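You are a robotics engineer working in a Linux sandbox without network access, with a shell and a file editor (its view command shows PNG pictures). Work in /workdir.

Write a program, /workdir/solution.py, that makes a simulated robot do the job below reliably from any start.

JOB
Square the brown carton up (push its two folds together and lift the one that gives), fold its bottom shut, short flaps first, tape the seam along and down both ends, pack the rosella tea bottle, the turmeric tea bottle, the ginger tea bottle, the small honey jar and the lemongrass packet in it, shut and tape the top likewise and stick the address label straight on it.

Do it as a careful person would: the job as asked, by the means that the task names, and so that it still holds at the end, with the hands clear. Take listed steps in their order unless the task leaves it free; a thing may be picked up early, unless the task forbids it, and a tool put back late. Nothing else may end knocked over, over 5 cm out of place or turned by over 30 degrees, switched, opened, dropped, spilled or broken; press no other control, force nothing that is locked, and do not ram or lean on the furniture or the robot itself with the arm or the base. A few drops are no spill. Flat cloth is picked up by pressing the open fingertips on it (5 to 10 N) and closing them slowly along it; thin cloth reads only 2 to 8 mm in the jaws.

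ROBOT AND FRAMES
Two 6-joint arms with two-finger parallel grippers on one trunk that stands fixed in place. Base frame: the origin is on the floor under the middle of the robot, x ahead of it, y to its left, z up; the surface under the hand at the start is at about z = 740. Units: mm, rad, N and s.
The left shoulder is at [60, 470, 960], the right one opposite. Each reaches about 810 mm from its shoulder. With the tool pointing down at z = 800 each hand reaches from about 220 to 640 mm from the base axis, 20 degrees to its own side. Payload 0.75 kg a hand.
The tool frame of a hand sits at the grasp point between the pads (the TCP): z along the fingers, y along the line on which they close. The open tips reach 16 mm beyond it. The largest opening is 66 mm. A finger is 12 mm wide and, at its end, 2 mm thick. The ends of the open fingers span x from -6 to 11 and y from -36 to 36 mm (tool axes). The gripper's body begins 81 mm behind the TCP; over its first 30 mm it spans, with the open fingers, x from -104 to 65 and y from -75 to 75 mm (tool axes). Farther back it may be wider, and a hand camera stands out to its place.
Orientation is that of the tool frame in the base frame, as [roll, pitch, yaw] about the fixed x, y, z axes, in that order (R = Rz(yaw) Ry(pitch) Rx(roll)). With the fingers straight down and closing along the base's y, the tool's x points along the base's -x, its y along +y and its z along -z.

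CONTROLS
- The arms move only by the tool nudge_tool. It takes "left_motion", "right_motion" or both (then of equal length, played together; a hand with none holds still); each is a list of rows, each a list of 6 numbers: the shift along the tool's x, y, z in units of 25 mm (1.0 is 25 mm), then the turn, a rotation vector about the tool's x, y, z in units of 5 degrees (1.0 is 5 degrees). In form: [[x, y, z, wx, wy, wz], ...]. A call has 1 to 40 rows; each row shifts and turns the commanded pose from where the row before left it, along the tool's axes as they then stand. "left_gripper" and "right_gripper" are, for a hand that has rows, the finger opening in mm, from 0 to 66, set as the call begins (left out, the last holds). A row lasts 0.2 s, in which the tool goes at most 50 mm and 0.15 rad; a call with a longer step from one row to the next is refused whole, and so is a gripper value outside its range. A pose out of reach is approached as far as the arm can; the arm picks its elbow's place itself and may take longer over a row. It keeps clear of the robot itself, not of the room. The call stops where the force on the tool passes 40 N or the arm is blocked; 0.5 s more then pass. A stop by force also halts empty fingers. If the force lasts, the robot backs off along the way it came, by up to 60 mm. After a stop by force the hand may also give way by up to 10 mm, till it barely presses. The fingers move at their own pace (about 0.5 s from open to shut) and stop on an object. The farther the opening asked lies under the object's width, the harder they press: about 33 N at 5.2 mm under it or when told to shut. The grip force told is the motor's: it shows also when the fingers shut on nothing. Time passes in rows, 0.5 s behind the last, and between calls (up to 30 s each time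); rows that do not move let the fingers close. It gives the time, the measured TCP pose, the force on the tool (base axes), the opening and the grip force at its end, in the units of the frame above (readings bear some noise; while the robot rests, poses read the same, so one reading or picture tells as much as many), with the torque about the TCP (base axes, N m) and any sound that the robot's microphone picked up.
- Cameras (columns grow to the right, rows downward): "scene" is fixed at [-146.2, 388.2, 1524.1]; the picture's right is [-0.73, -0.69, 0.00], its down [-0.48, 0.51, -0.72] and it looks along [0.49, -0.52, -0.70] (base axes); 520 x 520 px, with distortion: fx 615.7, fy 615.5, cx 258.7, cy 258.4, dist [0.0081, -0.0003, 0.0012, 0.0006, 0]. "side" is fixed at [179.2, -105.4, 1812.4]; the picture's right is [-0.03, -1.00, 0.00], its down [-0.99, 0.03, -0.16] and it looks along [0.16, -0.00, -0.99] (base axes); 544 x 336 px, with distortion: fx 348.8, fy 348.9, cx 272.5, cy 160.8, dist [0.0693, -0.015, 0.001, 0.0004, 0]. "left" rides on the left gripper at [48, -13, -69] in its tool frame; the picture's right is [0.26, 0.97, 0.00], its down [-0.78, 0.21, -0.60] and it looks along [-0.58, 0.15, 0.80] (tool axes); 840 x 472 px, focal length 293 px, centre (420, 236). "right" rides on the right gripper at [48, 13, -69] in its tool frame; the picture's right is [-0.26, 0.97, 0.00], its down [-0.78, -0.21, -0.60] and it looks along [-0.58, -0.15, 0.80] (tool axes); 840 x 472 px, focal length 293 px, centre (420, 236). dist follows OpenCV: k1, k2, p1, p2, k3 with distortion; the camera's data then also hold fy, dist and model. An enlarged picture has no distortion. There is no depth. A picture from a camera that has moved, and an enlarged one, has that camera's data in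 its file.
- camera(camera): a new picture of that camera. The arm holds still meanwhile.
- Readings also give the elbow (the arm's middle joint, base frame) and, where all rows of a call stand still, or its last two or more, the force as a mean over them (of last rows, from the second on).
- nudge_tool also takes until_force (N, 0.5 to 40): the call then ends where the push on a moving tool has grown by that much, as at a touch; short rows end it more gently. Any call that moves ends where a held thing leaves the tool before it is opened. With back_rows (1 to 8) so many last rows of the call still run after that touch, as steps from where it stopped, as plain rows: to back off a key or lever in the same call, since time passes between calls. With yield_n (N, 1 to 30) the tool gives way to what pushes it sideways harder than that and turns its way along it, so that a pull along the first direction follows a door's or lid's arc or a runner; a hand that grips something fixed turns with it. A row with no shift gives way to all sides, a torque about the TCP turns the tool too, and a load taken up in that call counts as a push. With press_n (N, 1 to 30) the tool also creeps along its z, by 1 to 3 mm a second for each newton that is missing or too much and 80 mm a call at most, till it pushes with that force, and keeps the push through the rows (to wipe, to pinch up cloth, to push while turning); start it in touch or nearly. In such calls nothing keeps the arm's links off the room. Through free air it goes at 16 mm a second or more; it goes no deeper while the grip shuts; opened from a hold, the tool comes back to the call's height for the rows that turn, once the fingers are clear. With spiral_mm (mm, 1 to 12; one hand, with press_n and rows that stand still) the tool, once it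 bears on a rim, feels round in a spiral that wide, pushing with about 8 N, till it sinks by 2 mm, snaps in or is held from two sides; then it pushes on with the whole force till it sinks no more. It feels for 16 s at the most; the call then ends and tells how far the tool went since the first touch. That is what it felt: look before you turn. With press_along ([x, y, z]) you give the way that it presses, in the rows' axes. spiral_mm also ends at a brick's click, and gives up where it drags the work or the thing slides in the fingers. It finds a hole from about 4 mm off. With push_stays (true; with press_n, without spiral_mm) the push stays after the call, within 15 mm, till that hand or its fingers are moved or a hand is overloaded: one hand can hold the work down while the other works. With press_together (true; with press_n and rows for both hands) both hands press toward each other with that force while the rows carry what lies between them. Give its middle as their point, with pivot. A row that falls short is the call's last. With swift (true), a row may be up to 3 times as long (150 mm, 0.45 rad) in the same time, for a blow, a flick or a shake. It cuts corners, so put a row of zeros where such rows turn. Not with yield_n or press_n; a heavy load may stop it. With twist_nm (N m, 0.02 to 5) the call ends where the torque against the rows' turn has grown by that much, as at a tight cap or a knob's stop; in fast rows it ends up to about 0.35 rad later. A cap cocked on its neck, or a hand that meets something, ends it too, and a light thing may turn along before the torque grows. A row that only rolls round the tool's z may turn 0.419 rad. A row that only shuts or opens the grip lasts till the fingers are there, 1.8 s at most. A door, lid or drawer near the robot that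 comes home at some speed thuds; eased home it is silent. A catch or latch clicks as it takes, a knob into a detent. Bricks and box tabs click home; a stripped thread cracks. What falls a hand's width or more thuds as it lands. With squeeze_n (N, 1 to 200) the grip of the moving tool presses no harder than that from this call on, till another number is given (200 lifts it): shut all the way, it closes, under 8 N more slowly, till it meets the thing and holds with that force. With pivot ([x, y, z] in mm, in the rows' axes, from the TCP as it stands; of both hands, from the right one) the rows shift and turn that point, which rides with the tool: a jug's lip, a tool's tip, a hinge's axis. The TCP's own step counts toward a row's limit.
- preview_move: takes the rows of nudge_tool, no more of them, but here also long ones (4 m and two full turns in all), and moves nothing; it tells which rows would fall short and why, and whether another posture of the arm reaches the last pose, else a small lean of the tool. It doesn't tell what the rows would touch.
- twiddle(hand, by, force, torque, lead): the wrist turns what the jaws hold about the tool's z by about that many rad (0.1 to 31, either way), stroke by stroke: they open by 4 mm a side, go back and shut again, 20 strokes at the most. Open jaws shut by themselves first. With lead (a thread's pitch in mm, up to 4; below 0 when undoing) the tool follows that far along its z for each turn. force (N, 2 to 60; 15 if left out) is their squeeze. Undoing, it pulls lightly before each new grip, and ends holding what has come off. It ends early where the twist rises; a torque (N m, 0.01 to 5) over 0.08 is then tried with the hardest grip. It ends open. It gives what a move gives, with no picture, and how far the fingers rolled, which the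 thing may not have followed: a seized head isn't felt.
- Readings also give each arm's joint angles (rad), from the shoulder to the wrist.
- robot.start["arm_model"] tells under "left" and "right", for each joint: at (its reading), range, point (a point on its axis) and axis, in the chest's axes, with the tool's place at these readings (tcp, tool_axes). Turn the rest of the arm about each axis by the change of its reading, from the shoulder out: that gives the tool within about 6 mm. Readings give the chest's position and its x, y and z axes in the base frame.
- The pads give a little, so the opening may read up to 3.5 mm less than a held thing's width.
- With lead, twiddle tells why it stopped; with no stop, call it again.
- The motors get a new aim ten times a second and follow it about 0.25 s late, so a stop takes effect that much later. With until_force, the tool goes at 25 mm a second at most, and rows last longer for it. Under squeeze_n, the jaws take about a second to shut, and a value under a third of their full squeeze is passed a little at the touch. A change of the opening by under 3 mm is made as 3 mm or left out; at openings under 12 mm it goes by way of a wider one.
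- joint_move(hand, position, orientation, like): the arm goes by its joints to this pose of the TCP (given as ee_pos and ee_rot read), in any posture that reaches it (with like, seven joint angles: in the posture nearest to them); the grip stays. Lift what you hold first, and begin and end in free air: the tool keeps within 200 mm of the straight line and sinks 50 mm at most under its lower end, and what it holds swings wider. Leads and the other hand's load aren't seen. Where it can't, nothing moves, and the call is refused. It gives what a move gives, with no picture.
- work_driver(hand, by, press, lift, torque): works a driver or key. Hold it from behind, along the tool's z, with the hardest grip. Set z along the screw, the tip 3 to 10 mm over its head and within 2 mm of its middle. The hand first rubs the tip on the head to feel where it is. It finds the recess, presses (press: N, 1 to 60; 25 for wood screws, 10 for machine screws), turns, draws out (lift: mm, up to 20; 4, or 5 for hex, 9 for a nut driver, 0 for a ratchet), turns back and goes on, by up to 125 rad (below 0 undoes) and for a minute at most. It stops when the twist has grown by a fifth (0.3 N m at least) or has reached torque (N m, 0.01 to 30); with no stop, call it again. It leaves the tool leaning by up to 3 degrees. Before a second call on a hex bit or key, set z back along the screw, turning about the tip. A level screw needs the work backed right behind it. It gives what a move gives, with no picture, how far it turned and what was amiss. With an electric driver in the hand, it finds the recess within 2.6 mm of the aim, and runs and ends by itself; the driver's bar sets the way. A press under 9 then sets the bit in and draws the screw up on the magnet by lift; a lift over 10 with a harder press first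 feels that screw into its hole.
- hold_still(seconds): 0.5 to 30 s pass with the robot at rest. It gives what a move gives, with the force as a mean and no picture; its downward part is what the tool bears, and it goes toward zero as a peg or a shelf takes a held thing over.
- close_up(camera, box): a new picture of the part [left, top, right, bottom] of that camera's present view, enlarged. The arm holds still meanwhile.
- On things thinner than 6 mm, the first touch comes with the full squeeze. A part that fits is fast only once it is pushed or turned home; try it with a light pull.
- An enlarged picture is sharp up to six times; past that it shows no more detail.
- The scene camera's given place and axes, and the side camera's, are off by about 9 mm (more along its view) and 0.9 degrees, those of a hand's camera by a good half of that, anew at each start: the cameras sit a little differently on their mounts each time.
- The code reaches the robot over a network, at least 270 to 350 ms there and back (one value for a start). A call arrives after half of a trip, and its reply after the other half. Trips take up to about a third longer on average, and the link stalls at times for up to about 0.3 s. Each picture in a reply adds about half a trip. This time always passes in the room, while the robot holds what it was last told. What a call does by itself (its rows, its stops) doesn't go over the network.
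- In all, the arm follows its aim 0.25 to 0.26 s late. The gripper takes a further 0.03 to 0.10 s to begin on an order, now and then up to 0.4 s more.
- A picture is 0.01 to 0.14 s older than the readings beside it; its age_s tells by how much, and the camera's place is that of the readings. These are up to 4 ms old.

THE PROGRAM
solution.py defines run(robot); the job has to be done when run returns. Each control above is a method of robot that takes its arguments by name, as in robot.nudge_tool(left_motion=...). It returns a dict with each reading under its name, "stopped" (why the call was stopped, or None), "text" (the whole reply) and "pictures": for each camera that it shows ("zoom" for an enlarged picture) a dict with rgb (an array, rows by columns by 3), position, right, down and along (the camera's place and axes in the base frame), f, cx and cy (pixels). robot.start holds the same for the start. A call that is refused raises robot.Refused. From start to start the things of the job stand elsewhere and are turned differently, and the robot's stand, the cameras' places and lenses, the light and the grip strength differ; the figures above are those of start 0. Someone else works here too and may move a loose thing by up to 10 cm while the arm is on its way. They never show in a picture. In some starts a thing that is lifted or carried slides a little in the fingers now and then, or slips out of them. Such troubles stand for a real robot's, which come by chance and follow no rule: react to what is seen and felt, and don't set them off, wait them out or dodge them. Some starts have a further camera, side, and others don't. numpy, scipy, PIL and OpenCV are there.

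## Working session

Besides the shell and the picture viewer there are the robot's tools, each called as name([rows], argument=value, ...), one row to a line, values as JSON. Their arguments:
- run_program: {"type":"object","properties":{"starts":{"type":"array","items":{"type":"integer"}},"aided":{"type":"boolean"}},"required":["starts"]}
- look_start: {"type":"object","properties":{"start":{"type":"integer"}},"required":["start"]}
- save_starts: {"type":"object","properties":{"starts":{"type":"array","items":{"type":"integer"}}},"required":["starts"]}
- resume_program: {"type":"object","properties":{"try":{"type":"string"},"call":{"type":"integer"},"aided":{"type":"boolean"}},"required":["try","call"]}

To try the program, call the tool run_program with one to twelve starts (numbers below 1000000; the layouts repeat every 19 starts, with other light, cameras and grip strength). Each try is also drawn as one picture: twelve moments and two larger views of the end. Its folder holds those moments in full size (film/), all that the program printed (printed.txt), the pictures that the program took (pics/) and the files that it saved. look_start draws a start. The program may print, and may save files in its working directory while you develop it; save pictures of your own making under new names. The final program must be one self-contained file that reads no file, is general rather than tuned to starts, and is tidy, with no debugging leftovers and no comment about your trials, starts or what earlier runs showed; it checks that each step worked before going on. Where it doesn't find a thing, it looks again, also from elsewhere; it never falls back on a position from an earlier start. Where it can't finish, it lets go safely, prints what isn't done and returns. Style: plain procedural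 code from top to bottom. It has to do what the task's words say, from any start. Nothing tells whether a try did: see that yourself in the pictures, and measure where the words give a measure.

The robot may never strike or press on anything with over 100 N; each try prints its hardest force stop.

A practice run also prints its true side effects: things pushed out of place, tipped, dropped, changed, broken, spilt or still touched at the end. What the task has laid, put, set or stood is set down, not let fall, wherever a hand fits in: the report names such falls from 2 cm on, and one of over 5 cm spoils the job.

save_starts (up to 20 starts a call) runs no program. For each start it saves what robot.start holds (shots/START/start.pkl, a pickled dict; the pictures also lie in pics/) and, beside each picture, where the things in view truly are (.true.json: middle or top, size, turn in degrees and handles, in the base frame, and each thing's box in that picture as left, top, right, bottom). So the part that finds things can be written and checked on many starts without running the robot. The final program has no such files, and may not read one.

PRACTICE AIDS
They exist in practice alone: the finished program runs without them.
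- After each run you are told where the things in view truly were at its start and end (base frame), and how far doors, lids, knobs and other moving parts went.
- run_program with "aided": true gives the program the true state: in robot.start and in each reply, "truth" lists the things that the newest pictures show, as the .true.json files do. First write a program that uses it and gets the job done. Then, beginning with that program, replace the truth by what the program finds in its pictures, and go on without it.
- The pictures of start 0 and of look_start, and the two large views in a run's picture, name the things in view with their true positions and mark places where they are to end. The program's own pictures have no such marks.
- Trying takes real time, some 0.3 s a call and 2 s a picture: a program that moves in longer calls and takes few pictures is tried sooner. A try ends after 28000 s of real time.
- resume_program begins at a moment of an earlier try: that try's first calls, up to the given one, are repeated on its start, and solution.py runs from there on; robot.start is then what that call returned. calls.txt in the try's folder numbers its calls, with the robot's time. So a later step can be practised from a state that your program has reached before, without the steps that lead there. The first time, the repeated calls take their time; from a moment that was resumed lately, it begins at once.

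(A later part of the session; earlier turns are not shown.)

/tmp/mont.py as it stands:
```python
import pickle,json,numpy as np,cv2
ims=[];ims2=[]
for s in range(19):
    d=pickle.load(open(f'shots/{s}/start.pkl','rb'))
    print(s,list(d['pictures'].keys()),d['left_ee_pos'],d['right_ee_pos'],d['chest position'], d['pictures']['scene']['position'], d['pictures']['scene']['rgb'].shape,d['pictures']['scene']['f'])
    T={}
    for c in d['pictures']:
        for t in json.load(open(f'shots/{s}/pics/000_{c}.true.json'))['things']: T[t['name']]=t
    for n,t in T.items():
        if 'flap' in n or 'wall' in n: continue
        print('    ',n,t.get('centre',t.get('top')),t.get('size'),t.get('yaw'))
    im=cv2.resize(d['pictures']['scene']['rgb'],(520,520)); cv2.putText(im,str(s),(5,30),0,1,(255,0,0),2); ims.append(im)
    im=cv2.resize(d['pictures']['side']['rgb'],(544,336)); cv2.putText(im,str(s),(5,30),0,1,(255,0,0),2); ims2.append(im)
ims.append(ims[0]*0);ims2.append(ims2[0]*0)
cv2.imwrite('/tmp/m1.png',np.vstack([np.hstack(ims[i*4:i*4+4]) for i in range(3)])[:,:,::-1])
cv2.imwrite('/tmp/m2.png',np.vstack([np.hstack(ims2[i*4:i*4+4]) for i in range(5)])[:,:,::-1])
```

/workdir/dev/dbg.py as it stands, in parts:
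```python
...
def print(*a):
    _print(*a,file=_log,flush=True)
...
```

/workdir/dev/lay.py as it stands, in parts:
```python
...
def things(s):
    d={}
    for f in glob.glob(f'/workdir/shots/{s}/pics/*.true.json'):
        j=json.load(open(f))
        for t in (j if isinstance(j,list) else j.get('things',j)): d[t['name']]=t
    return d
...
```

```bash
cd /workdir/dev; for f in e26.py gun.py e29.py tn.py e30.py e31.py dbg.py build.sh dry.py mkres.py; do echo "#### $f"; cat $f; done
```

```text
#### e26.py
def run(robot):
    resume(robot); B=BOX()
    def go(ws,F,**k):
        P={h:[flap_tip(B,s*Y,111.5,3.5,rad(p),r,Ry(rad(14 if s>0 else -8))@edge_on(s*Y,rad(l),s*X),0,8) for p,r,l in ws] for h,s in HANDS}
        move(**{h:[p[0] for p in P[h]] for h in P},push={h:P[h][-1][1]*F for h in P},step=6,**k); st(f's{ws[-1]}'); cs()
    def release():
        go([(110,52,15),(95,52,15)],0); go([(80,52,15),(60,52,15)],0)
    mv('left',shifted(G['aim']['left'],[0,60,10])); swing('left',shifted(flap_tip(B,Y,111.5,3.5,rad(60),52,Ry(rad(8))@edge_on(Y,rad(15),X))[0],[0,30,45]))
    go([(60,52,15)],0)
    go([(90,52,15),(110,52,15),(130,50,12)],4)
    call('hold_still',seconds=25); st(); cs('held')
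    release()
    go([(90,52,15),(110,52,15),(130,48,10),(145,44,4)],5); look('z1',B[:3,3])
    go([(130,48,10)],2); release()
    go([(90,52,15),(110,52,15),(130,48,10),(145,44,4),(160,40,0)],6)
    go([(170,40,-1)],8); look('z2',B[:3,3])
    go([(145,44,4),(130,48,10)],2); release()
    move(**{h:shifted(G['aim'][h],B[:3,:3]@[0,s*30,0]+[0,s*40,60]) for h,s in HANDS}); look('z4',B[:3,3])
#### gun.py
NOSE=np.array([153.5,-17,-29.]); ROLLER=np.array([141.5,-50.5,0])
def gunK():
    """true gun frame (x handle->nose, y away from travel) from truth + closing axis"""
    g=truth('tape gun'); y=-tool('right')[:3,1]
    h=at(G['frame'],g['handles'][0]); x=np.array(g['centre'])-h; x=unit(x-(x@y)*y)
    return pose(g['centre'],np.column_stack([x,y,np.cross(x,y)]))
def inhand(tag=''):
    if not truth('tape gun'): return print(tag,'gun unseen')
    D=inv(gunK())@tool('right'); print(tag,'tcp in gun',D[:3,3],'beta %.1f'%deg(math.atan2(-D[2,2],D[0,2])),'roller',at(gunK(),ROLLER)); return D
def pick_gun(beta=50,gx=-64,home=(400,-450)):
    travel(right=pose([380,-470,950],down(0)),grip=66); snap('tmp','right')
    g=truth('tape gun'); yaw=rad(g['yaw'])
    K=pose(g['centre'],Rz(yaw)); R=down(yaw+math.pi); p=at(K,[gx,-17,-4])
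    swing('right',pose(p+[0,0,70],R)); mv('right',pose(p,R),step=10); st('at',['right'])
    rel('right',[0,0,0],grip=0,rest=4); st('grip',['right'])
    nose=at(K,NOSE); ax=K[:3,1]
    def T(a,turn=0,up=0):
        q=nose+rotv(ax,rad(a))@(p-nose); q[:2]=p[:2]+(np.array(home)-p[:2])*min(1,a/62)
        return pose(q+[0,0,up],Rz(turn)@rotv(ax,rad(max(0,a-90+beta)))@R)
    for A in ((10,20,30,90-beta),(50,62)):
        mv('right',[T(a) for a in A],step=12); snap('tmp','right'); st(A[-1],['right']); inhand()
    G['load']['right']=(4.5,Ry(rad(beta))@[0,0,85])
    turn=(rad(240)-yaw)%(2*math.pi)
    if joints('right')[5]*SIGN6>0: turn-=2*math.pi
    mv('right',[T(64,0,30)]+[T(64+26*k/8,turn*k/8,30+8*k) for k in range(1,9)],step=20); snap('tmp','right'); st('up',['right']); G['D']=inhand()
    zoom('zg',at(tool('right'),[50,0,50]),200); snap('g1','right')
SIGN6=-1
def gun_at(B,y,z,psi,x=0):
    K=B@pose([x,y,z],Rx(-rad(psi))@np.column_stack([-Z,-Y,-X]))@pose(-ROLLER)
    return K@G['D']
SEEN=set()
def rs(B,tag):
    snap('tmp','right'); s=f"{tag} F={(B[:3,:3].T@force('right')).round()} g={gap('right'):.0f}"
    if truth('tape gun'):
        K=inv(B)@gunK(); s+=f" roller={at(K,ROLLER)} psi={deg(math.atan2(-K[1,0],-K[2,0])):.0f} side={deg(math.asin(K[0,0])):.1f}"
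    s+=f" e={B[:3,:3].T@(at(tool('right'),G['point']['right'])-at(G['aim']['right'],G['point']['right']))}"
    now=G['now']
    for k in now:
        if not k.startswith(("left","right","chest")) and k not in("text","time_s","truth","pictures") and now[k]: s+=f" <{k}: {str(now[k])[:150]}>"
    print(s)
    for n,t in truth().items():
        if 'tape' in n and 'gun' not in n: print('   ',t)
def roll(B,ws,F=(0,0),tag='',**k):
    mv('right',[gun_at(B,*w) for w in ws],push=B[:3,:3]@[0,F[0],F[1]],**{'step':6,**k}); rs(B,f'{ws[-1]}')
def regauge():
    snap('tmp','right'); D=inhand()
    if D is not None and np.linalg.norm(D[:3,3]-G['D'][:3,3])<30: G['D']=D
    G['point']['right']=at(inv(G['D']),ROLLER)
def side_hold(B,y=-10,F=12):
    R=B[:3,:3]@down(rad(200),rad(40))
    def T(z): return pose(at(B,[52,y,z])-R@[4,0,16],R)
    rel('left',[0,0,0],rest=2); rel('left',[0,20,35],step=10); snap('tmp','side'); cs('left off')
    mv('left',T(30),grip=0); mv('left',T(2),step=5); mv('left',T(2),push=[0,0,-F],rest=3); st('side',['left'])
def roller(B): return at(inv(B)@tool('right'),G['point']['right'])
def both(B,ws,F,hold=14,**k):
    f=B[:3,:3]@[0,F[0],F[1]]
    move(right=[gun_at(B,*w) for w in ws],left=G['aim']['left'],push={'right':f,'left':[-0.7*f[0],-0.7*f[1],-hold]},**{'step':6,**k}); rs(B,f'{ws[-1]} fk={roller(B)}')
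def seam(B,N=6):
    both(B,[(-135,-58,-5),(-125,-58,-5)],(0,0),step=4)
    both(B,[(-125,-58,-5)],(N,0),rest=3); wall=roller(B)[1]
    both(B,[(-125,-4,-5)],(N,0),step=5)
    both(B,[(-121,8,-4)],(N,-1),step=2)
    for y,z in((-114,11),(-107,13),(-100,15),(-95,18)):
        both(B,[(y,z,-2)],(4.5,-4),step=2)
        if roller(B)[1]>wall+24: break
    y=roller(B)[1]
    both(B,[(y+5,13,0)],(0.5,-8),step=8)
    both(B,[(-50,13,0)],(0.5,-8))
    side_hold(B)
    both(B,[(10,13,0)],(0.5,-8)); top=roller(B)[2]
    both(B,[(50,13,25),(90,13,52)],(0.5,-7),turn=0.05)
    for y in (112,120,126,132):
        both(B,[(y,13,52)],(0,-7),step=3)
        if roller(B)[2]<top-5: break
    both(B,[(126,-2,52)],(-2,-4),step=2)
    both(B,[(125,-12,52)],(-N,0),step=3)
    both(B,[(125,-60,52)],(-N,0),step=5)
    both(B,[(125,-60,44)],(-N,0),turn=0.03)
    both(B,[(127,-60,36)],(-5,0),turn=0.03)
    both(B,[(150,-60,36)],(0,0))
def inspect(B,n=''):
    mv('right',[gun_at(B,150,60,25),gun_at(B,-60,80,0,-150)],step=25)
    rel('left',[0,0,0],rest=2); rel('left',[0,30,40],step=10)
    snap('tmp','side'); cs('free')
    snap('i1'+n,'right')
    zoom('i2'+n,at(B,[0,0,0]),140,'side'); travel(left=pose([330,480,950],down(rad(0)))); zoom('i3'+n,at(B,[0,0,-30]),160)
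def put_gun(K,beta=50,gx=-64):
    yaw=math.atan2(K[1,0],K[0,0]); R=down(yaw+math.pi); p=at(K,[gx,-17,-4]); nose=at(K,NOSE); ax=K[:3,1]
    def T(a,up=0): return pose(nose+rotv(ax,rad(a))@(p-nose)+[0,0,up],rotv(ax,rad(max(0,a-90+beta)))@R)
    a,b=joints('right'),ik('right',T(50,40))
    mv('right',[fk('right',a+(b-a)*k/30)[0] for k in range(1,31)]); st('over',['right'])
    mv('right',[T(40,20),T(40,0)],step=8); G['load']['right']=(2,np.zeros(3)); st('nose',['right'])
    mv('right',[T(a) for a in (30,20,10,3)],step=10); G['load']['right']=None; mv('right',T(0),step=3); st('flat',['right'])
    rel('right',[0,0,0],grip=60,rest=3); rel('right',[0,0,110]); snap('tmp','right'); print(truth('tape gun'))
    G['point']['right']=np.zeros(3)
def peek(name,hand,P,eye,heading=None):
    """hand camera at eye looking at P"""
    best=None; C=np.array([48,-13 if hand=='left' else 13,-69.]); A=unit([-0.58,0.15 if hand=='left' else -0.15,0.8]); A=unit(A+[-0.15,0,-0.1])
    d=unit(np.asarray(P,float)-eye)
    for a in range(0,360,15):
        R=rotv(d,rad(a))@Rot.align_vectors([d],[A])[0].as_matrix(); T=pose(np.asarray(eye)-R@C,R); q=ik(hand,T)
        if q is not None and within(q,0.1):
            c=np.abs(q-joints(hand)).sum()+3*abs(q[3])
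            if best is None or c<best[0]: best=c,T
    travel(**{hand:best[1]}); return snap(name,hand)
#### e29.py
def run(robot):
    resume(robot); B=pose([335.4,-126,947],Rz(rad(57.9))); N=6
    both(B,[(137,-6,54),(137,-17,54)],(0,0),step=4)
    both(B,[(128,-17,54)],(0,0),step=3)
    both(B,[(128,-15,56)],(-N,0),rest=2)
    both(B,[(128,-50,56)],(-N,0),step=5)
    both(B,[(128,-50,44)],(-N,0),turn=0.03)
    both(B,[(128,-50,36)],(-5,0),turn=0.03)
    both(B,[(150,-50,36)],(0,0))
    mv('right',[gun_at(B,150,60,25),gun_at(B,-60,80,0,-220)],step=25); st()
    rel('left',[0,0,0],rest=2); rel('left',[0,30,60],step=10)
    travel(left=pose([330,480,950],down(rad(0))))
    put_gun(G['frame']@pose([372,-471,769],Rz(rad(10))))
    zoom('i3',at(B,[0,60,-30]),130); cs()
#### tn.py
def roll_hand(C,phi,back=0):
    """right hand with both open tips on the -x wall; C frame on the axis (x along it)"""
    phi=-phi-rad(30)
    R=Rx(phi)@Ry(rad(12)*math.cos(phi))@axes(X,Z)
    return C@pose(np.array([-78.5-back,0,0])-R@[2,0,15],R)
def pivot_hand(C,back=0):
    R=down(rad(205),rad(52))
    return C@pose(np.array([78.5+back,0,10])-R@[2,0,15],R)
def turnover(B,W,d=92,F=8):
    C=shifted(B,[0,0,-d]); f=B[:3,0]*F
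    def go(ws,back=0,f=np.zeros(3),**k):
        move(left=[pivot_hand(c,back) for c,p in ws],right=[roll_hand(c,p,back) for c,p in ws],push={'left':-f,'right':f},**k); st(f'{deg(ws[-1][1]):.0f}'); 
    swing('right',shifted(roll_hand(C,0,18),[0,0,120]),True)
    travel(left=shifted(pivot_hand(C,40),[0,0,100]),grip=0)
    go([(C,0)],12,grip={'right':66}); go([(C,0)],1,step=8); go([(C,0)],0,f,rest=4); look('z1',B[:3,3])
    U=pose([*W[:2,3],925],W[:3,:3]); f=W[:3,0]*F
    go([(shifted(C,[0,0,30]),0),(U,0)],0,f,step=12); look('z2',B[:3,3])
    for a in (0,60,120):
        go([(U,rad(a+10*k)) for k in range(1,7)],0,f,turn=0.08); look(f'z3_{a:03d}',B[:3,3])
    E=pose([*W[:2,3],740+d+1],W[:3,:3])
    go([(shifted(E,[0,0,15]),math.pi)],0,f,step=15); go([(E,math.pi)],0,f,step=5); look('z4',B[:3,3])
    go([(E,math.pi)],0,rest=3); go([(E,math.pi)],20,step=8); go([(shifted(E,[0,0,180]),math.pi)],35); look('z5',B[:3,3])
#### e30.py
def run(robot):
    resume(robot); snap('tmp','side'); B=BOX(); print(B[:3,3])
    turnover(B,pose([355,-160,0],Rz(rad(68))))
#### e31.py
def run(robot):
    resume(robot); snap('tmp','side'); B=BOX()
    def hands(C,back,inc,incl):
        R=Ry(rad(inc))@axes(X,-Z); L=down(rad(205 if incl>20 else 190),rad(90-incl))
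        return dict(right=C@pose(np.array([-78.5-back,0,0])-R@[2,0,15],R),left=C@pose(np.array([78.5+back,0,0])-L@[2,0,15],L))
    C=shifted(B,[0,0,-70]); a=hands(C,45,35,38)
    swing('right',shifted(a['right'],[0,0,90]),True); travel(left=shifted(a['left'],[0,0,100]),grip=0)
    for inc,incl,F in ((35,38,12),(35,38,18),(8,8,7),(8,8,14),(8,8,0)):
        snap('tmp','side'); C=shifted(BOX(),[0,0,-70]); f=C[:3,0]*F; P={'left':-f,'right':f}
        move(**hands(C,25,inc,incl),grip={'right':66}); move(**hands(C,1,inc,incl),step=8)
        if F:
            move(**hands(C,0,inc,incl),push=P,rest=4); st(f'{inc} {F}')
            move(**hands(shifted(C,[0,0,25]),0,inc,incl),push=P,step=5); st('lift'); look(f'z{inc}_{F}',B[:3,3])
            call('hold_still',seconds=3); snap('tmp','side'); cs('held')
            move(**hands(C,0,inc,incl),push=P,step=5); move(**hands(C,0,inc,incl),rest=3)
        else:
            k=dict(press_n=10,press_together=True); z=[[0]*6]*8
            r=call('nudge_tool',left_motion=z,right_motion=z,**k); print(r['text'][:300]); forget(); st('together')
            u={h+'_motion':[list(tool(h)[2,:3]*0.2)+[0,0,0]]*5 for h in SHOULDER}
            r=call('nudge_tool',**u,**k); forget(); st('lift'); look('zt',B[:3,3])
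            u={h+'_motion':[list(-tool(h)[2,:3]*0.2)+[0,0,0]]*5 for h in SHOULDER}
            r=call('nudge_tool',**u,**k); forget()
        move(**hands(C,25,inc,incl),step=8)
#### dbg.py
_log=open("log.txt","w")
_print=print
def print(*a):
    _print(*a,file=_log,flush=True)
import time, pickle, json
np.set_printoptions(precision=1, suppress=True, linewidth=200)
def snap(name, cam="scene", box=None):
    r = call("close_up", camera=cam, box=box) if box else call("camera", camera=cam)
    p = r["pictures"]["zoom" if box else cam]
    cv2.imwrite(name + ".png", p["rgb"][:, :, ::-1])
    json.dump(dict({k: (v.tolist() if hasattr(v, "tolist") else v) for k, v in p.items() if k != "rgb"}, camera=cam, truth=r.get("truth"), now={k: v for k, v in G["now"].items() if k.startswith(("left", "right"))}), open(name + ".json", "w"))
    return p
def truth(name=None):
    d = {t["name"]: dict(t) for t in G["last"].get("truth", [])}
    F = G.get("frame", np.eye(4))
    for t in d.values():
        for k in ("centre", "top"):
            if t.get(k) is not None and np.ndim(t[k]) == 1: t[k] = at(F, t[k]).round(1)
        if t.get("yaw") is not None: t["yaw"] = round(t["yaw"] + deg(math.atan2(F[1, 0], F[0, 0])), 1)
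    return d if name is None else d.get(name) or next((t for n, t in d.items() if n.endswith(name)), None)
def st(tag="", hands=("left", "right")):
    s = f"{tag} t={G['now']['time_s']:.0f}"
    for h in hands:
        T = tool(h); C = G["aim"][h]
        s += f" |{h[0]} {T[:3,3].round().astype(int)} e={T[:3,3]-C[:3,3]} F={force(h).round().astype(int)} g={gap(h):.0f}"
    if G["now"]["stopped"]: s += " STOP " + str(G["now"]["stopped"])[:90]
    extra=[k for k in G["now"] if not k.startswith(("left_","right_","chest","left joints","right joints","stop")) and k not in("stopped","text","time_s","truth","pictures","arm_model")]
    for k in extra: s+=f" <{k}: {G['now'][k]}>"
    print(s)
def cs(tag=""):
    d = truth(); s = tag
    c = d.get("brown carton")
    if c: s += f" C={np.array(c['centre']).astype(int)} {c['yaw']:g}/{c['tilt']}"
    for n, t in sorted(d.items()):
        if "now" in t and t["now"] and "back wall" not in n:
            w = n.split()[2:]
            s += " " + w[0][0] + w[1][0] + f"={t['now']:g}"
    print(s)

def handview(name, hand, cam="scene", r=130, back=90):
    zoom(name, at(tool(hand), [0, 0, -back]), r, cam)
def zoom(name, P, r=200, cam="scene"):
    c = CAMS.get(cam) or snap("tmp", cam)
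    if cam in ("scene", "side"): CAMS[cam] = c
    d = np.asarray(P) - c["position"]; z = d @ c["along"]
    u = c["cx"] + c["f"] * (d @ c["right"]) / z; v = c["cy"] + c["f"] * (d @ c["down"]) / z
    H, W = c["rgb"].shape[:2]; k = min(c["f"] * r / z, H / 2); kw = k * W / H
    u = np.clip(u, kw, W - kw); v = np.clip(v, k, H - k)
    return snap(name, cam, [int(u - kw), int(v - k), int(u + kw), int(v + k)])
CAMS = {}
REC = []
_call = call
def call(name, **args):
    if REC: REC[-1]["G"] = state()
    r = _call(name, **args)
    REC.append({"name": name, "args": args, "reply": {k: v for k, v in r.items() if k not in ("pictures", "text")}})
    return r

def state():
    import copy
    return copy.deepcopy({k: v for k, v in G.items() if k not in ("robot", "now", "last")})
#### build.sh
#!/bin/sh
# usage: build.sh exp.py  -> solution.py
cd /workdir/dev; cat lib.py cam.py dbg.py cals.py "$@" tail.py > ../solution.py; python3 -m py_compile ../solution.py
#### dry.py
#!/usr/bin/env python3
"""dry.py [run start call | start]: kinematic dry run of ../solution.py with frozen truth"""
import sys,pickle,glob,os,numpy as np,json,runpy
sys.path.insert(0,'/workdir/dev')
from lib import *
a=list(map(int,sys.argv[1:]))
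class R:
    class Refused(Exception): pass
    def __init__(s):
        st=a[1] if len(a)==3 else a[0]
        try: s0=pickle.load(open(f'/workdir/shots/{st}/start.pkl','rb'))
        except FileNotFoundError: s0=pickle.load(open(f'/workdir/shots/{st%19}/start.pkl','rb'))
        s.pics=s0['pictures']; s.now={k:v for k,v in s0.items() if k!='pictures'}; s.truth={}
        from lay import things
        s.truth=things(st%19); s.truth.setdefault('blue tape gun',{'name':'blue tape gun','centre':[372.,-471,769],'yaw':10.,'tilt':0,'handles':[[283.,-504,769]]}); s.start=dict(s0,truth=list(s.truth.values()))
        if len(a)==3:
            d=glob.glob(f'/workdir/runs/{a[0]:03d}_start{a[1]}')[0]; REC=pickle.load(open(d+'/rec.pkl','rb'))
            i=a[2]-1-(len(open(d+'/calls.txt').read().strip().splitlines())-len(REC))
            for r in REC[:i+1]:
                if 'left_ee_pos' in r['reply']: s.now=dict(r['reply'])
                s.truth.update({t['name']:t for t in r['reply'].get('truth',[])})
            s.start=dict(s.now,truth=list(s.truth.values()))
        s.T={h:pose(s.now[h+'_ee_pos'],Rot.from_euler('xyz',s.now[h+'_ee_rot']).as_matrix()) for h in SHOULDER}
        if len(a)==3: s.T=dict(REC[i]['G']['cmd'])
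        s.q={h:np.delete(np.array(s.now[h+'_joint angles']),2) for h in SHOULDER}; s.n=0
    def reply(s,dt):
        s.n+=1; r=s.now=dict(s.now,stopped=None,truth=list(s.truth.values())); r['time_s']+=dt
        for h in SHOULDER:
            r[h+'_ee_pos']=list(s.T[h][:3,3]); r[h+'_ee_rot']=list(Rot.from_matrix(s.T[h][:3,:3]).as_euler('xyz')); r[h+'_joint angles']=list(np.insert(s.q[h],2,0))
        return r
    def nudge_tool(s,**k):
        for h in SHOULDER:
            for row in k.get(h+'_motion',[]):
                n=len(k[h+'_motion']); row=np.array(row)
                if np.linalg.norm(row[:3])>2 or np.linalg.norm(row[3:])*rad(5)>0.15: print('DRY: row too long',row)
                s.T[h]=s.T[h]@pose(row[:3]*25,Rot.from_rotvec(row[3:]*rad(5)).as_matrix())
                q=follow(h,[s.T[h]],s.q[h],0)
                if q is None: print('DRY: unreachable',h,s.T[h][:3,3].round())
                else: s.q[h]=q[0]
            if h+'_gripper' in k: s.now[h+'_finger_gap']=k[h+'_gripper']
        return s.reply(1+0.2*n)
    def joint_move(s,hand,position,orientation,like):
        s.T[hand]=pose(position,Rot.from_euler('xyz',orientation).as_matrix()); s.q[hand]=np.delete(like,2); return s.reply(3)
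    def hold_still(s,seconds): return s.reply(seconds)
    def camera(s,camera): return {'pictures':{camera:s.pics[camera]},'truth':list(s.truth.values())}
    def close_up(s,camera,box): return {'pictures':{'zoom':s.pics[camera]},'truth':list(s.truth.values())}
os.makedirs('/tmp/dry',exist_ok=True); r=R(); os.chdir('/tmp/dry')
m=runpy.run_path('/workdir/solution.py'); m['run'](r)
L=open('log.txt').read().splitlines(); print('dry: calls',r.n,'time %.0f'%r.now['time_s'],'| last:',L[-1][:500] if L else '')
#### mkres.py
#!/usr/bin/env python3
"""mkres.py run start call -> res.py holding the program's state after that call of that try"""
import sys,pickle,base64,glob
run,start,n=map(int,sys.argv[1:4])
d=glob.glob(f'/workdir/runs/{run:03d}_start{start}*')[0]
R=pickle.load(open(d+'/rec.pkl','rb'))
total=len(open(d+'/calls.txt').read().strip().splitlines())
i=n-1-(total-len(R))
print(d,'calls',total,'rec',len(R),'index',i,R[i]['name'])
assert i>=0
now=next((r['reply'] for r in R[i::-1] if 'left_ee_pos' in r['reply']),None)
open('/workdir/dev/res.py','w').write(f'''
def resume(robot):
    import base64
    g,now=pickle.loads(base64.b64decode({base64.b64encode(pickle.dumps((R[i]['G'],now)))!r}))
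    G.update(g); G["robot"]=robot; G["last"]=robot.start; G["now"]=robot.start if "left_ee_pos" in robot.start else now
''')
```

```bash
cd /workdir/dev; for f in cam.py cal.py e14.py off.py cals.py mont.py; do echo "#### $f"; cat $f; done
```

```text
#### cam.py


def small(x):
    return pose(x[:3], Rot.from_rotvec(x[3:6]).as_matrix())


def camera_pose(view, zero, mount):
    camera, T = view["camera"], view["given"]
    if camera in SHOULDER:
        T = fk(camera, view["q"] + zero[camera])[0] @ view["in tool"]
    return T @ small(mount[camera])


def as_view(camera, p):
    R = Rot.from_matrix(np.column_stack([p["right"], p["down"], p["along"]])).as_matrix()
    view = {"camera": camera, "rgb": np.ascontiguousarray(p["rgb"]), "given": pose(p["position"], R),
            "K": np.array([[p["f"], 0, p["cx"]], [0, p.get("fy", p["f"]), p["cy"]], [0, 0, 1.0]]),
            "dist": np.array(p.get("dist", np.zeros(5)), float)}
    if camera in SHOULDER:
        view["q"] = read_joints(camera)
        view["in tool"] = inv(fk(camera, view["q"])[0]) @ view["given"]
    view["T"] = camera_pose(view, G["zero"], G["mount"])
    return view


def picture(camera, box=None):
    if box is None:
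        return as_view(camera, call("camera", camera=camera)["pictures"][camera])
    return as_view(camera, call("close_up", camera=camera, box=box)["pictures"]["zoom"])


def project(view, points):
    d = at(inv(view["T"]), points)
    depth = np.maximum(d[..., 2], 1e-3)
    x, y = np.clip(d[..., 0] / depth, -2, 2), np.clip(d[..., 1] / depth, -2, 2)
    k1, k2, p1, p2, k3 = view["dist"]
    r = np.minimum(x * x + y * y, 1.5)
    s = 1 + r * (k1 + r * (k2 + r * k3))
    x, y = x * s + 2 * p1 * x * y + p2 * (r + 2 * x * x), y * s + p1 * (r + 2 * y * y) + 2 * p2 * x * y
    K = view["K"]
    return np.stack([K[0, 2] + K[0, 0] * x, K[1, 2] + K[1, 1] * y], -1)


def rays(view, pixels):
    """Unit rays in the camera's axes."""
    flat = cv2.undistortPoints(np.asarray(pixels, float).reshape(-1, 1, 2), view["K"], view["dist"])[:, 0]
    d = np.c_[flat, np.ones(len(flat))]
    return d / np.linalg.norm(d, axis=1, keepdims=True)


def close_view(camera, point, radius):
    """An enlarged picture of a fixed camera round a point."""
    view = G["fixed"][camera]
    rows_, columns = view["rgb"].shape[:2]
    u, v = project(view, point)
    h = min(view["K"][0, 0] * radius / at(inv(view["T"]), point)[2], rows_ / 2)
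    w = h * columns / rows_
    u, v = np.clip(u, w, columns - w), np.clip(v, h, rows_ - h)
    return picture(camera, [int(u - w), int(v - h), int(u + w), int(v + h)])
#### cal.py


def features(view):
    grey = cv2.cvtColor(view["rgb"], cv2.COLOR_RGB2GRAY)
    lit = (cv2.GaussianBlur(grey, (0, 0), 4) > 70).astype(np.uint8)
    points, d = cv2.SIFT_create(1500, contrastThreshold=0.02, enable_precise_upscale=True).detectAndCompute(grey, lit)
    if len(points) < 2:
        return np.zeros((0, 3)), np.zeros((0, 128))
    return rays(view, [p.pt for p in points]), np.sqrt(d / (d.sum(1, keepdims=True) + 1e-6))


def matches(views):
    """Rows of two views' numbers and the rays along which they see the same spot."""
    found = [features(v) for v in views]
    out = []
    for i, (rays_a, a) in enumerate(found):
        for j, (rays_b, b) in enumerate(found[:i]):
            if len(a) and len(b) and np.linalg.norm(views[i]["T"][:3, 3] - views[j]["T"][:3, 3]) > 40:
                alike = a @ b.T
                n, k = np.arange(len(a)), alike.argmax(1)
                best, mutual = alike[n, k], alike.argmax(0)[k] == n
                alike[n, k] = 0
                good = mutual & (1 - best < 0.64 * (1 - alike.max(1)))
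                out.append(np.c_[np.tile([i, j], (good.sum(), 1)), rays_a[good], rays_b[k[good]]])
    return np.vstack(out)


def corrections(x):
    """Joint zeros and camera mounts for 36 unknowns, each in units of its likely size."""
    x = x.reshape(6, 6)
    zero = {h: x[i] * np.radians([1.0, 0.6, 0.6, 3, 3, 3]) for i, h in enumerate(SHOULDER)}
    size = {"left": 0.5, "right": 0.5, "scene": 1, "side": 1}
    return zero, {c: x[2 + i] * np.repeat([8, rad(0.8)], 3) * k for i, (c, k) in enumerate(size.items())}


def misses(views, pairs, x):
    """By what angle each pair of rays fails to meet, and whether they meet ahead of both cameras."""
    T = np.array([camera_pose(v, *corrections(x)) for v in views])
    A, B = T[pairs[:, 0].astype(int)], T[pairs[:, 1].astype(int)]
    a, b = np.einsum("nij,nj->ni", A[:, :3, :3], pairs[:, 2:5]), np.einsum("nij,nj->ni", B[:, :3, :3], pairs[:, 5:8])
    base = B[:, :3, 3] - A[:, :3, 3]
    na, nb, c = np.cross(base, a), np.cross(base, b), np.cross(a, b)
    depth = np.minimum((nb * c).sum(1), (na * c).sum(1)) / ((c * c).sum(1) + 1e-12)
    return (na * b).sum(1) / np.sqrt((na ** 2 + nb ** 2).sum(1)), depth > 150


def adjust(views):
    """Find the joints' zeros and the cameras' mounts under which all views agree; returns how many rays agree."""
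    x, pairs = np.zeros(36), matches(views)
    miss, ahead = misses(views, pairs, x)
    pairs = pairs[ahead & (np.abs(miss) < 0.15)]
    for scale in (0.05, 0.03, 0.02, 0.012, 0.008, 0.005, 0.003, 0.002, 0.002, 0.0015, 0.0015, 0.0015):
        miss, ahead = misses(views, pairs, x)
        weight = ahead / (1 + (miss / scale) ** 2) / scale / 2
        J = np.array([(misses(views, pairs, x + d)[0] - miss) / 1e-3 for d in np.eye(36) * 1e-3]).T * weight[:, None]
        x -= np.linalg.solve(J.T @ J + np.eye(36), J.T @ (weight * miss) + x)
    G["zero"], G["mount"] = corrections(x)
    for view in views:
        view["T"] = camera_pose(view, G["zero"], G["mount"])
    return int((np.abs(misses(views, pairs, x)[0]) < 0.003).sum())
#### e14.py
TOUR={'left': [[0.68, -0.02, 1.79, -0.0, 1.37, 0.16], [1.12, 0.3, 0.87, 0.07, 2.04, 0.69], [-0.26, 0.4, 1.69, 0.63, 1.96, -0.51], [1.22, 0.1, 0.98, -0.69, 1.53, -2.04], [1.07, 0.07, 2.42, -1.96, 0.99, 0.02], [0.84, 0.75, 0.78, -0.29, 1.87, -1.54], [0.96, 0.26, 1.87, -0.58, 0.39, -1.32], [0.68, -0.45, 2.53, 0.41, 0.43, -1.86], [-0.51, -0.35, 2.54, 1.03, 0.96, -2.21], [-0.51, 0.25, 2.14, 0.76, 1.8, -2.19], [-0.28, 0.46, 1.74, 1.08, 1.59, -1.65], [0.39, -0.24, 2.44, 1.7, 1.16, -0.75], [0.98, 0.13, 2.01, 0.9, 0.49, 0.06], [0.55, -0.77, 2.46, 1.4, 0.55, 0.25], [0.8, 0.26, 2.02, 1.68, 0.51, -0.47], [-0.59, -0.4, 2.54, 1.09, 1.65, 0.91], [-0.28, -0.21, 2.68, 1.83, 0.6, 1.63], [1.17, -0.15, 1.43, -0.42, 1.12, 2.44], [0.42, 0.66, 0.68, 1.16, 1.83, 1.59], [0.68, -0.02, 1.79, -0.0, 1.37, 0.16]], 'right': [[0.68, -0.02, 1.79, 0.0, 1.37, 0.16], [1.2, 0.17, 1.0, -0.45, 1.93, 0.12], [1.07, 0.03, 2.05, -1.82, 0.54, -1.25], [1.22, 0.36, 1.58, -0.69, 1.35, -0.95], [-0.3, 0.47, 1.44, 0.62, 1.98, -1.09], [-0.54, -0.68, 2.5, 0.55, 0.89, -1.82], [-0.34, -0.64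, 1.97, 0.75, 1.42, -2.53], [1.16, 0.24, 0.83, -0.76, 1.53, -1.84], [1.16, 0.46, 0.74, -1.01, 1.97, -1.91], [-0.8, -0.09, 2.57, 1.0, 1.52, -0.68], [-0.7, -0.08, 2.64, 1.38, 1.49, -0.31], [-0.7, -0.48, 2.26, 1.06, 1.76, 0.57], [0.61, 0.37, 1.85, 1.62, 0.62, 0.03], [0.68, -0.51, 2.28, 1.46, 0.35, 0.96], [-0.7, -0.2, 2.5, 0.9, 1.15, 2.37], [0.83, -0.58, 2.36, 0.04, 0.78, 1.68], [0.85, 0.11, 2.09, -0.89, 0.34, 2.59], [0.51, -0.62, 2.02, 0.69, 0.76, 1.08], [0.09, 0.36, 0.77, 1.4, 1.92, 1.84], [0.68, -0.02, 1.79, 0.0, 1.37, 0.16]]}
def run(robot):
    begin(robot)
    for h in TOUR: swing(h,fk(h,np.array(TOUR[h][0]))[0])
    for i in range(len(TOUR['left'])):
        if i: travel(**{h:fk(h,np.array(TOUR[h][i]))[0] for h in TOUR})
        st(i)
        if i<19:
            snap(f'l{i:02d}','left'); snap(f'r{i:02d}','right')
        if i in (0,5,9,15):
            snap(f'scene{i:02d}','scene'); snap(f'side{i:02d}','side')
        if i==15:
            for c in('scene','side'):
                zoom(f'z{c}A',[650,-200,850],300,c); zoom(f'z{c}B',[400,50,770],300,c); zoom(f'z{c}C',[380,-400,750],300,c)
#### off.py
"""offline helpers: the program's modules in one namespace + saved pictures as views"""
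import glob,json,pickle,sys,time,os
for _f in ('lib.py','cam.py','cal.py','see.py'):
    if os.path.exists('/workdir/dev/'+_f): exec(compile(open('/workdir/dev/'+_f).read(),_f,'exec'))
np.set_printoptions(precision=2,suppress=True,linewidth=200)
from lay import things
def loadview(f,cam=None):
    p=json.load(open(f+'.json')); p['rgb']=cv2.imread(f+'.png')[:,:,::-1]; n=os.path.basename(f)
    cam=cam or p.get('camera') or ('scene' if 'scene' in n else 'side' if 'side' in n else 'left' if n[0]=='l' else 'right')
    G['now']=p.get('now'); v=as_view(cam,p); v['name']=n; v['truth']=p.get('truth'); return v
def tourviews(d):
    names=[os.path.basename(f)[:-5] for f in sorted(glob.glob(d+'/*.json'))]
    return [loadview(d+'/'+n) for n in names if n!='tmp' and not(n[:5] in('scene','side0','side1') and not n.endswith('15'))]
def rect(v,T,xs,ys,s=2,grid=0):
    x,y=np.meshgrid(np.arange(xs[0],xs[1],1/s),np.arange(ys[1],ys[0],-1/s))
    uv=project(v,at(T,np.stack([x,y,0*x],-1))).astype(np.float32)
    return cv2.remap(v['rgb'],uv[...,0],uv[...,1],cv2.INTER_CUBIC)
def show(ims,c=3,f='/tmp/a.png'):
    h=max(i.shape[0] for i in ims); w=max(i.shape[1] for i in ims)
    ims=[np.pad(i if i.ndim==3 else np.dstack([i]*3),((0,h-i.shape[0]),(0,w-i.shape[1]),(0,0))) for i in ims]
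    c=min(c,len(ims)); ims+=[ims[0]*0]*(-len(ims)%c)
    cv2.imwrite(f,np.vstack([np.hstack(ims[i:i+c]) for i in range(0,len(ims),c)])[:,:,::-1])
#### cals.py
CAL={14: ({'left': [-0.03577, -0.00328, 0.00181, 0.0929, -0.00812, 0.0081], 'right': [0.00083, 0.00222, -0.00185, 0.00065, -0.02338, 0.03104]}, {'left': [2.07114, 3.35999, -7.05478, -0.00427, 0.0052, 0.00043], 'right': [0.34668, -2.1525, -6.79435, -0.00574, 0.00051, 0.00453], 'scene': [-1.05047, -8.17977, 0.16444, -0.01654, 0.0001, -0.00105], 'side': [2.38048, 0.30619, -4.03339, 0.00065, 0.00249, -0.01078]}, (4, -0.5, 0.85, 363, -115)), 0: ({'left': [-0.01133, 0.009, -0.0041, -0.03112, 0.06312, -0.02733], 'right': [-0.00546, -0.00238, -0.0035, 0.0693, -0.0182, 0.00838]}, {'left': [-1.02377, -3.81881, 5.26763, 0.00408, -0.00369, -0.00317], 'right': [3.45837, 2.37468, 11.58066, -0.01343, 0.00134, 4e-05], 'scene': [7.27948, -2.52826, -13.05375, -0.00254, -0.00438, -0.02308], 'side': [-7.62794, -1.34122, 2.02194, 0.01601, -0.00472, -0.01637]}, (-1.8, 8.8, 0.83, 400, 0)), 10: ({'left': [0.04693, 0.01402, -0.01464, -0.0775, -0.05207, 0.02834], 'right': [-0.02375, 0.00329, -0.004, 0.00541, 0.04082, -0.03552]}, {'left': [2.39932, -1.08541, -0.10896, 0.00281, 0.00206, 0.00095], 'right': [4.72751, 0.37129, -0.6613, -0.00209, 0.00085, -8e-05], 'scene': [-21.8334, 8.58643, -16.47084, -0.00571, 0.00643, 0.01865], 'side': [-6.06249, 6.62376, -2.31588, 0.01013, 0.00261, 0.02787]}, (0, 0, 0, 0, 0)), 5: ({'left': [-0.00882, 0.00962, -0.00603, 0.01308, 0.04544, 0.02409], 'right': [0.00224, 0.00202, 0.00382, 0.00076, 0.01759, 0.03952]}, {'left': [10.91215, -0.92789, -2.12503, -0.00046, -0.0092, -0.0097], 'right': [0.90271, 3.09193, -3.18542, 0.00475, 0.00295, 0.00103], 'scene': [-7.17714, -10.28346, -9.36829, 0.00342, -0.01185, -0.00752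], 'side': [2.98264, 4.01711, 2.57619, 0.00572, 0.00231, -0.00199]}, (0, 0, 0, 0, 0))}
def cached(layout):
    z,m,(dx,dy,yaw,cx,cy)=CAL[layout]
    G["zero"]={k:np.array(v) for k,v in z.items()}; G["mount"]={k:np.array(v) for k,v in m.items()}
    G["frame"]=pose([cx+dx,cy+dy,0],Rz(rad(yaw)))@pose([-cx,-cy,0])
    for h in SHOULDER: G["aim"][h]=tool(h)
#### mont.py
#!/usr/bin/env python3
"""mont.py [-c cols] [-w width] [-r run] names... -> /tmp/a.png ; name[:l,t,r,b]"""
import sys,glob,cv2,numpy as np,argparse,os
ap=argparse.ArgumentParser(); ap.add_argument('-c',type=int,default=3); ap.add_argument('-w',type=int,default=500); ap.add_argument('-r',default=None); ap.add_argument('-s',default=None); ap.add_argument('-o',default='/tmp/a.png'); ap.add_argument('n',nargs='*')
a=ap.parse_args()
runs=sorted(glob.glob('/workdir/runs/*'),key=lambda p:int(os.path.basename(p).split('_')[0]))
num=lambda r:int(os.path.basename(r).split('_')[0])
n0=num(runs[-1]) if a.r is None else int(a.r)
ds=[r for r in runs if num(r)==n0 and (a.s is None or r.endswith('start'+a.s))]; d=ds
ims=[]
for n in a.n or ['*']:
    n,_,box=n.partition(':')
    for f in sorted(glob.glob(n) if n.startswith('/') else sum((glob.glob(f'{d}/{n}.png') for d in ds),[])):
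        if f.endswith('film.png') and n=='*': continue
        im=cv2.imread(f)
        if box:
            l,t,r,b=map(int,box.split(',')); im=im[t:b,l:r]
        im=cv2.resize(im,(a.w,round(im.shape[0]*a.w/im.shape[1])),interpolation=cv2.INTER_AREA if im.shape[1]>a.w else cv2.INTER_CUBIC)
        cv2.putText(im,(f.split('start')[-1].split('/')[0]+' ' if len(ds)>1 else '')+os.path.basename(f)[:-4],(4,18),0,.6,(255,255,0),2); ims.append(im)
rows=[]
for i in range(0,len(ims),a.c):
    r=ims[i:i+a.c]; h=max(x.shape[0] for x in r)
    r=[np.pad(x,((0,h-x.shape[0]),(0,0),(0,0))) for x in r]+[np.zeros((h,a.w,3),np.uint8)]*(min(a.c,len(ims))-len(r))
    rows.append(np.hstack(r))
cv2.imwrite(a.o,np.vstack(rows)); print(d,len(ims))
```

```bash
cd /workdir/dev; ./mont.py -c 3 -w 520 -r 57 z4 z5 z3_120; cat lay.py; python3 - <<'E'
import sys; sys.path.insert(0,'.')
from lay import things
import json
t=things(14)
for n,v in t.items(): print(json.dumps(v)[:400])
E
```

```text
['/workdir/runs/057_start14'] 3
import json,glob,numpy as np,cv2
from lib import *
from vis0 import *
def things(s):
    d={}
    for f in glob.glob(f'/workdir/shots/{s}/pics/*.true.json'):
        j=json.load(open(f))
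        for t in (j if isinstance(j,list) else j.get('things',j)): d[t['name']]=t
    return d
if __name__=='__main__':
  ims=[]
  k=0.33
  for s in range(19):
    d=things(s)
    p=load(f'/workdir/shots/{s}/pics/000_side')
    # top-down, x up, y left
    T=pose([0,0,740],Rz(rad(-90)))
    im=rect(p,T,(-420,760),(100,860),k,0).copy()
    def px(P): return (int((-P[1]+420)*k),int((860-P[0])*k))
    def box(c,yaw,x0,x1,y0,y1,col):
        C=pose(c,Rz(rad(yaw))); cv2.polylines(im,[np.array([px(at(C,[x,y,0])) for x,y in((x0,y0),(x1,y0),(x1,y1),(x0,y1))])],True,col,1)
    for n,t in d.items():
        if n=='brown carton': box(t['centre'],t['yaw'],-110,260,-140,140,(255,255,0))
        elif 'carton' in n or 'size' not in t or 'centre' not in t: continue
        else: box(t['centre'],t['yaw'],-t['size'][0]/2,t['size'][0]/2,-t['size'][1]/2,t['size'][1]/2,(0,255,255) if 'gun' in n or 'label' in n else (255,0,255))
    cv2.putText(im,str(s),(3,14),0,.55,(255,0,0),2)
    ims.append(im)
  ims.append(ims[0]*0)
  cv2.imwrite('/tmp/a.png',np.vstack([np.hstack(ims[i:i+4]) for i in range(0,20,4)])[:,:,::-1])
{"name": "brown carton", "centre": [363.0, -75.0, 742.0], "size": [220.0, 131.0, 4.0], "yaw": -90.0, "tilt": 0, "foot_top_z": [740.0, 743.0], "box": [184, 37, 299, 153]}
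{"name": "rosella tea bottle", "centre": [421.0, 278.0, 795.0], "size": [39.0, 39.0, 111.0], "yaw": 113.0, "tilt": 0, "foot_top_z": [740.0, 851.0], "box": [421, 182, 447, 232]}
{"name": "brown carton inside", "top": [303.0, -75.0, 818.0], "size": [208.0, 138.0], "yaw": -90.0}
{"name": "turmeric tea bottle", "centre": [247.0, 180.0, 795.0], "size": [39.0, 39.0, 111.0], "yaw": -92.0, "tilt": 0, "foot_top_z": [740.0, 851.0], "box": [381, 47, 417, 86]}
{"name": "ginger tea bottle", "centre": [251.0, 255.0, 795.0], "size": [39.0, 39.0, 111.0], "yaw": -106.0, "tilt": 0, "foot_top_z": [740.0, 851.0], "box": [440, 69, 473, 107]}
{"name": "small honey jar", "centre": [316.0, 140.0, 772.0], "size": [50.0, 50.0, 64.0], "yaw": 88.0, "tilt": 0, "foot_top_z": [740.0, 804.0], "box": [341, 89, 383, 132]}
{"name": "lemongrass packet", "centre": [334.0, 259.0, 770.0], "size": [80.0, 45.0, 60.0], "yaw": 87.0, "tilt": 0, "foot_top_z": [740.0, 800.0], "box": [408, 118, 471, 174]}
{"name": "address label", "centre": [478.0, 175.0, 815.0], "size": [76.0, 114.0, 0.0], "yaw": -90.0, "tilt": 0, "foot_top_z": [814.0, 816.0], "box": [334, 187, 393, 259]}
{"name": "brown carton left wall", "centre": [363.0, -40.0, 748.0], "moves": "turns", "axis": [-1.0, 0.0, 0.0], "pivot": [363.0, -115.0, 749.0], "now": 2.0, "shut_open": [90.0, 0.0], "box": [183, 40, 297, 154]}
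{"name": "brown carton left bottom flap", "centre": [263.0, -40.0, 748.0], "handles": [[233.0, -64.0, 749.0]], "moves": "turns", "axis": [0.0, -1.0, 0.03], "pivot": [301.0, -40.0, 748.0], "now": 0.0, "shut_open": [90.0, 0.0], "box": [180, 0, 298, 74]}
{"name": "brown carton front bottom flap", "centre": [259.0, -75.0, 742.0], "handles": [[229.0, -39.0, 742.0]], "moves": "turns", "axis": [0.0, 1.0, 0.0], "pivot": [297.0, -75.0, 742.0], "now": 0.0, "shut_open": [90.0, 0.0], "box": [177, 0, 299, 70]}
{"name": "brown carton left top flap", "centre": [463.0, -40.0, 748.0], "handles": [[493.0, -40.0, 748.0]], "moves": "turns", "axis": [0.0, 1.0, -0.03], "pivot": [425.0, -40.0, 748.0], "now": 0.0, "shut_open": [90.0, 0.0], "box": [196, 132, 280, 163]}
{"name": "brown carton front top flap", "centre": [467.0, -75.0, 742.0], "handles": [[497.0, -75.0, 742.0]], "moves": "turns", "axis": [0.0, -1.0, 0.0], "pivot": [429.0, -75.0, 742.0], "now": 0.0, "shut_open": [90.0, 0.0], "box": [194, 133, 200, 163]}
{"name": "brown carton back wall", "centre": [363.0, -225.0, 751.0], "moves": "turns", "axis": [-1.0, 0.0, 0.0], "pivot": [363.0, -335.0, 749.0], "now": 178.0, "shut_open": [90.0, 0.0], "box": [5, 0, 196, 134]}
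{"name": "brown carton back bottom flap", "centre": [259.0, -225.0, 751.0], "handles": [[229.0, -261.0, 751.0]], "moves": "turns", "axis": [0.0, -1.0, 0.0], "pivot": [297.0, -225.0, 751.0], "now": 0.0, "shut_open": [90.0, 0.0], "box": [63, 0, 181, 36]}
{"name": "brown carton back top flap", "centre": [467.0, -225.0, 751.0], "handles": [[497.0, -225.0, 751.0]], "moves": "turns", "axis": [0.0, 1.0, 0.0], "pivot": [429.0, -225.0, 751.0], "now": 0.0, "shut_open": [90.0, 0.0], "box": [42, 92, 198, 167]}
```

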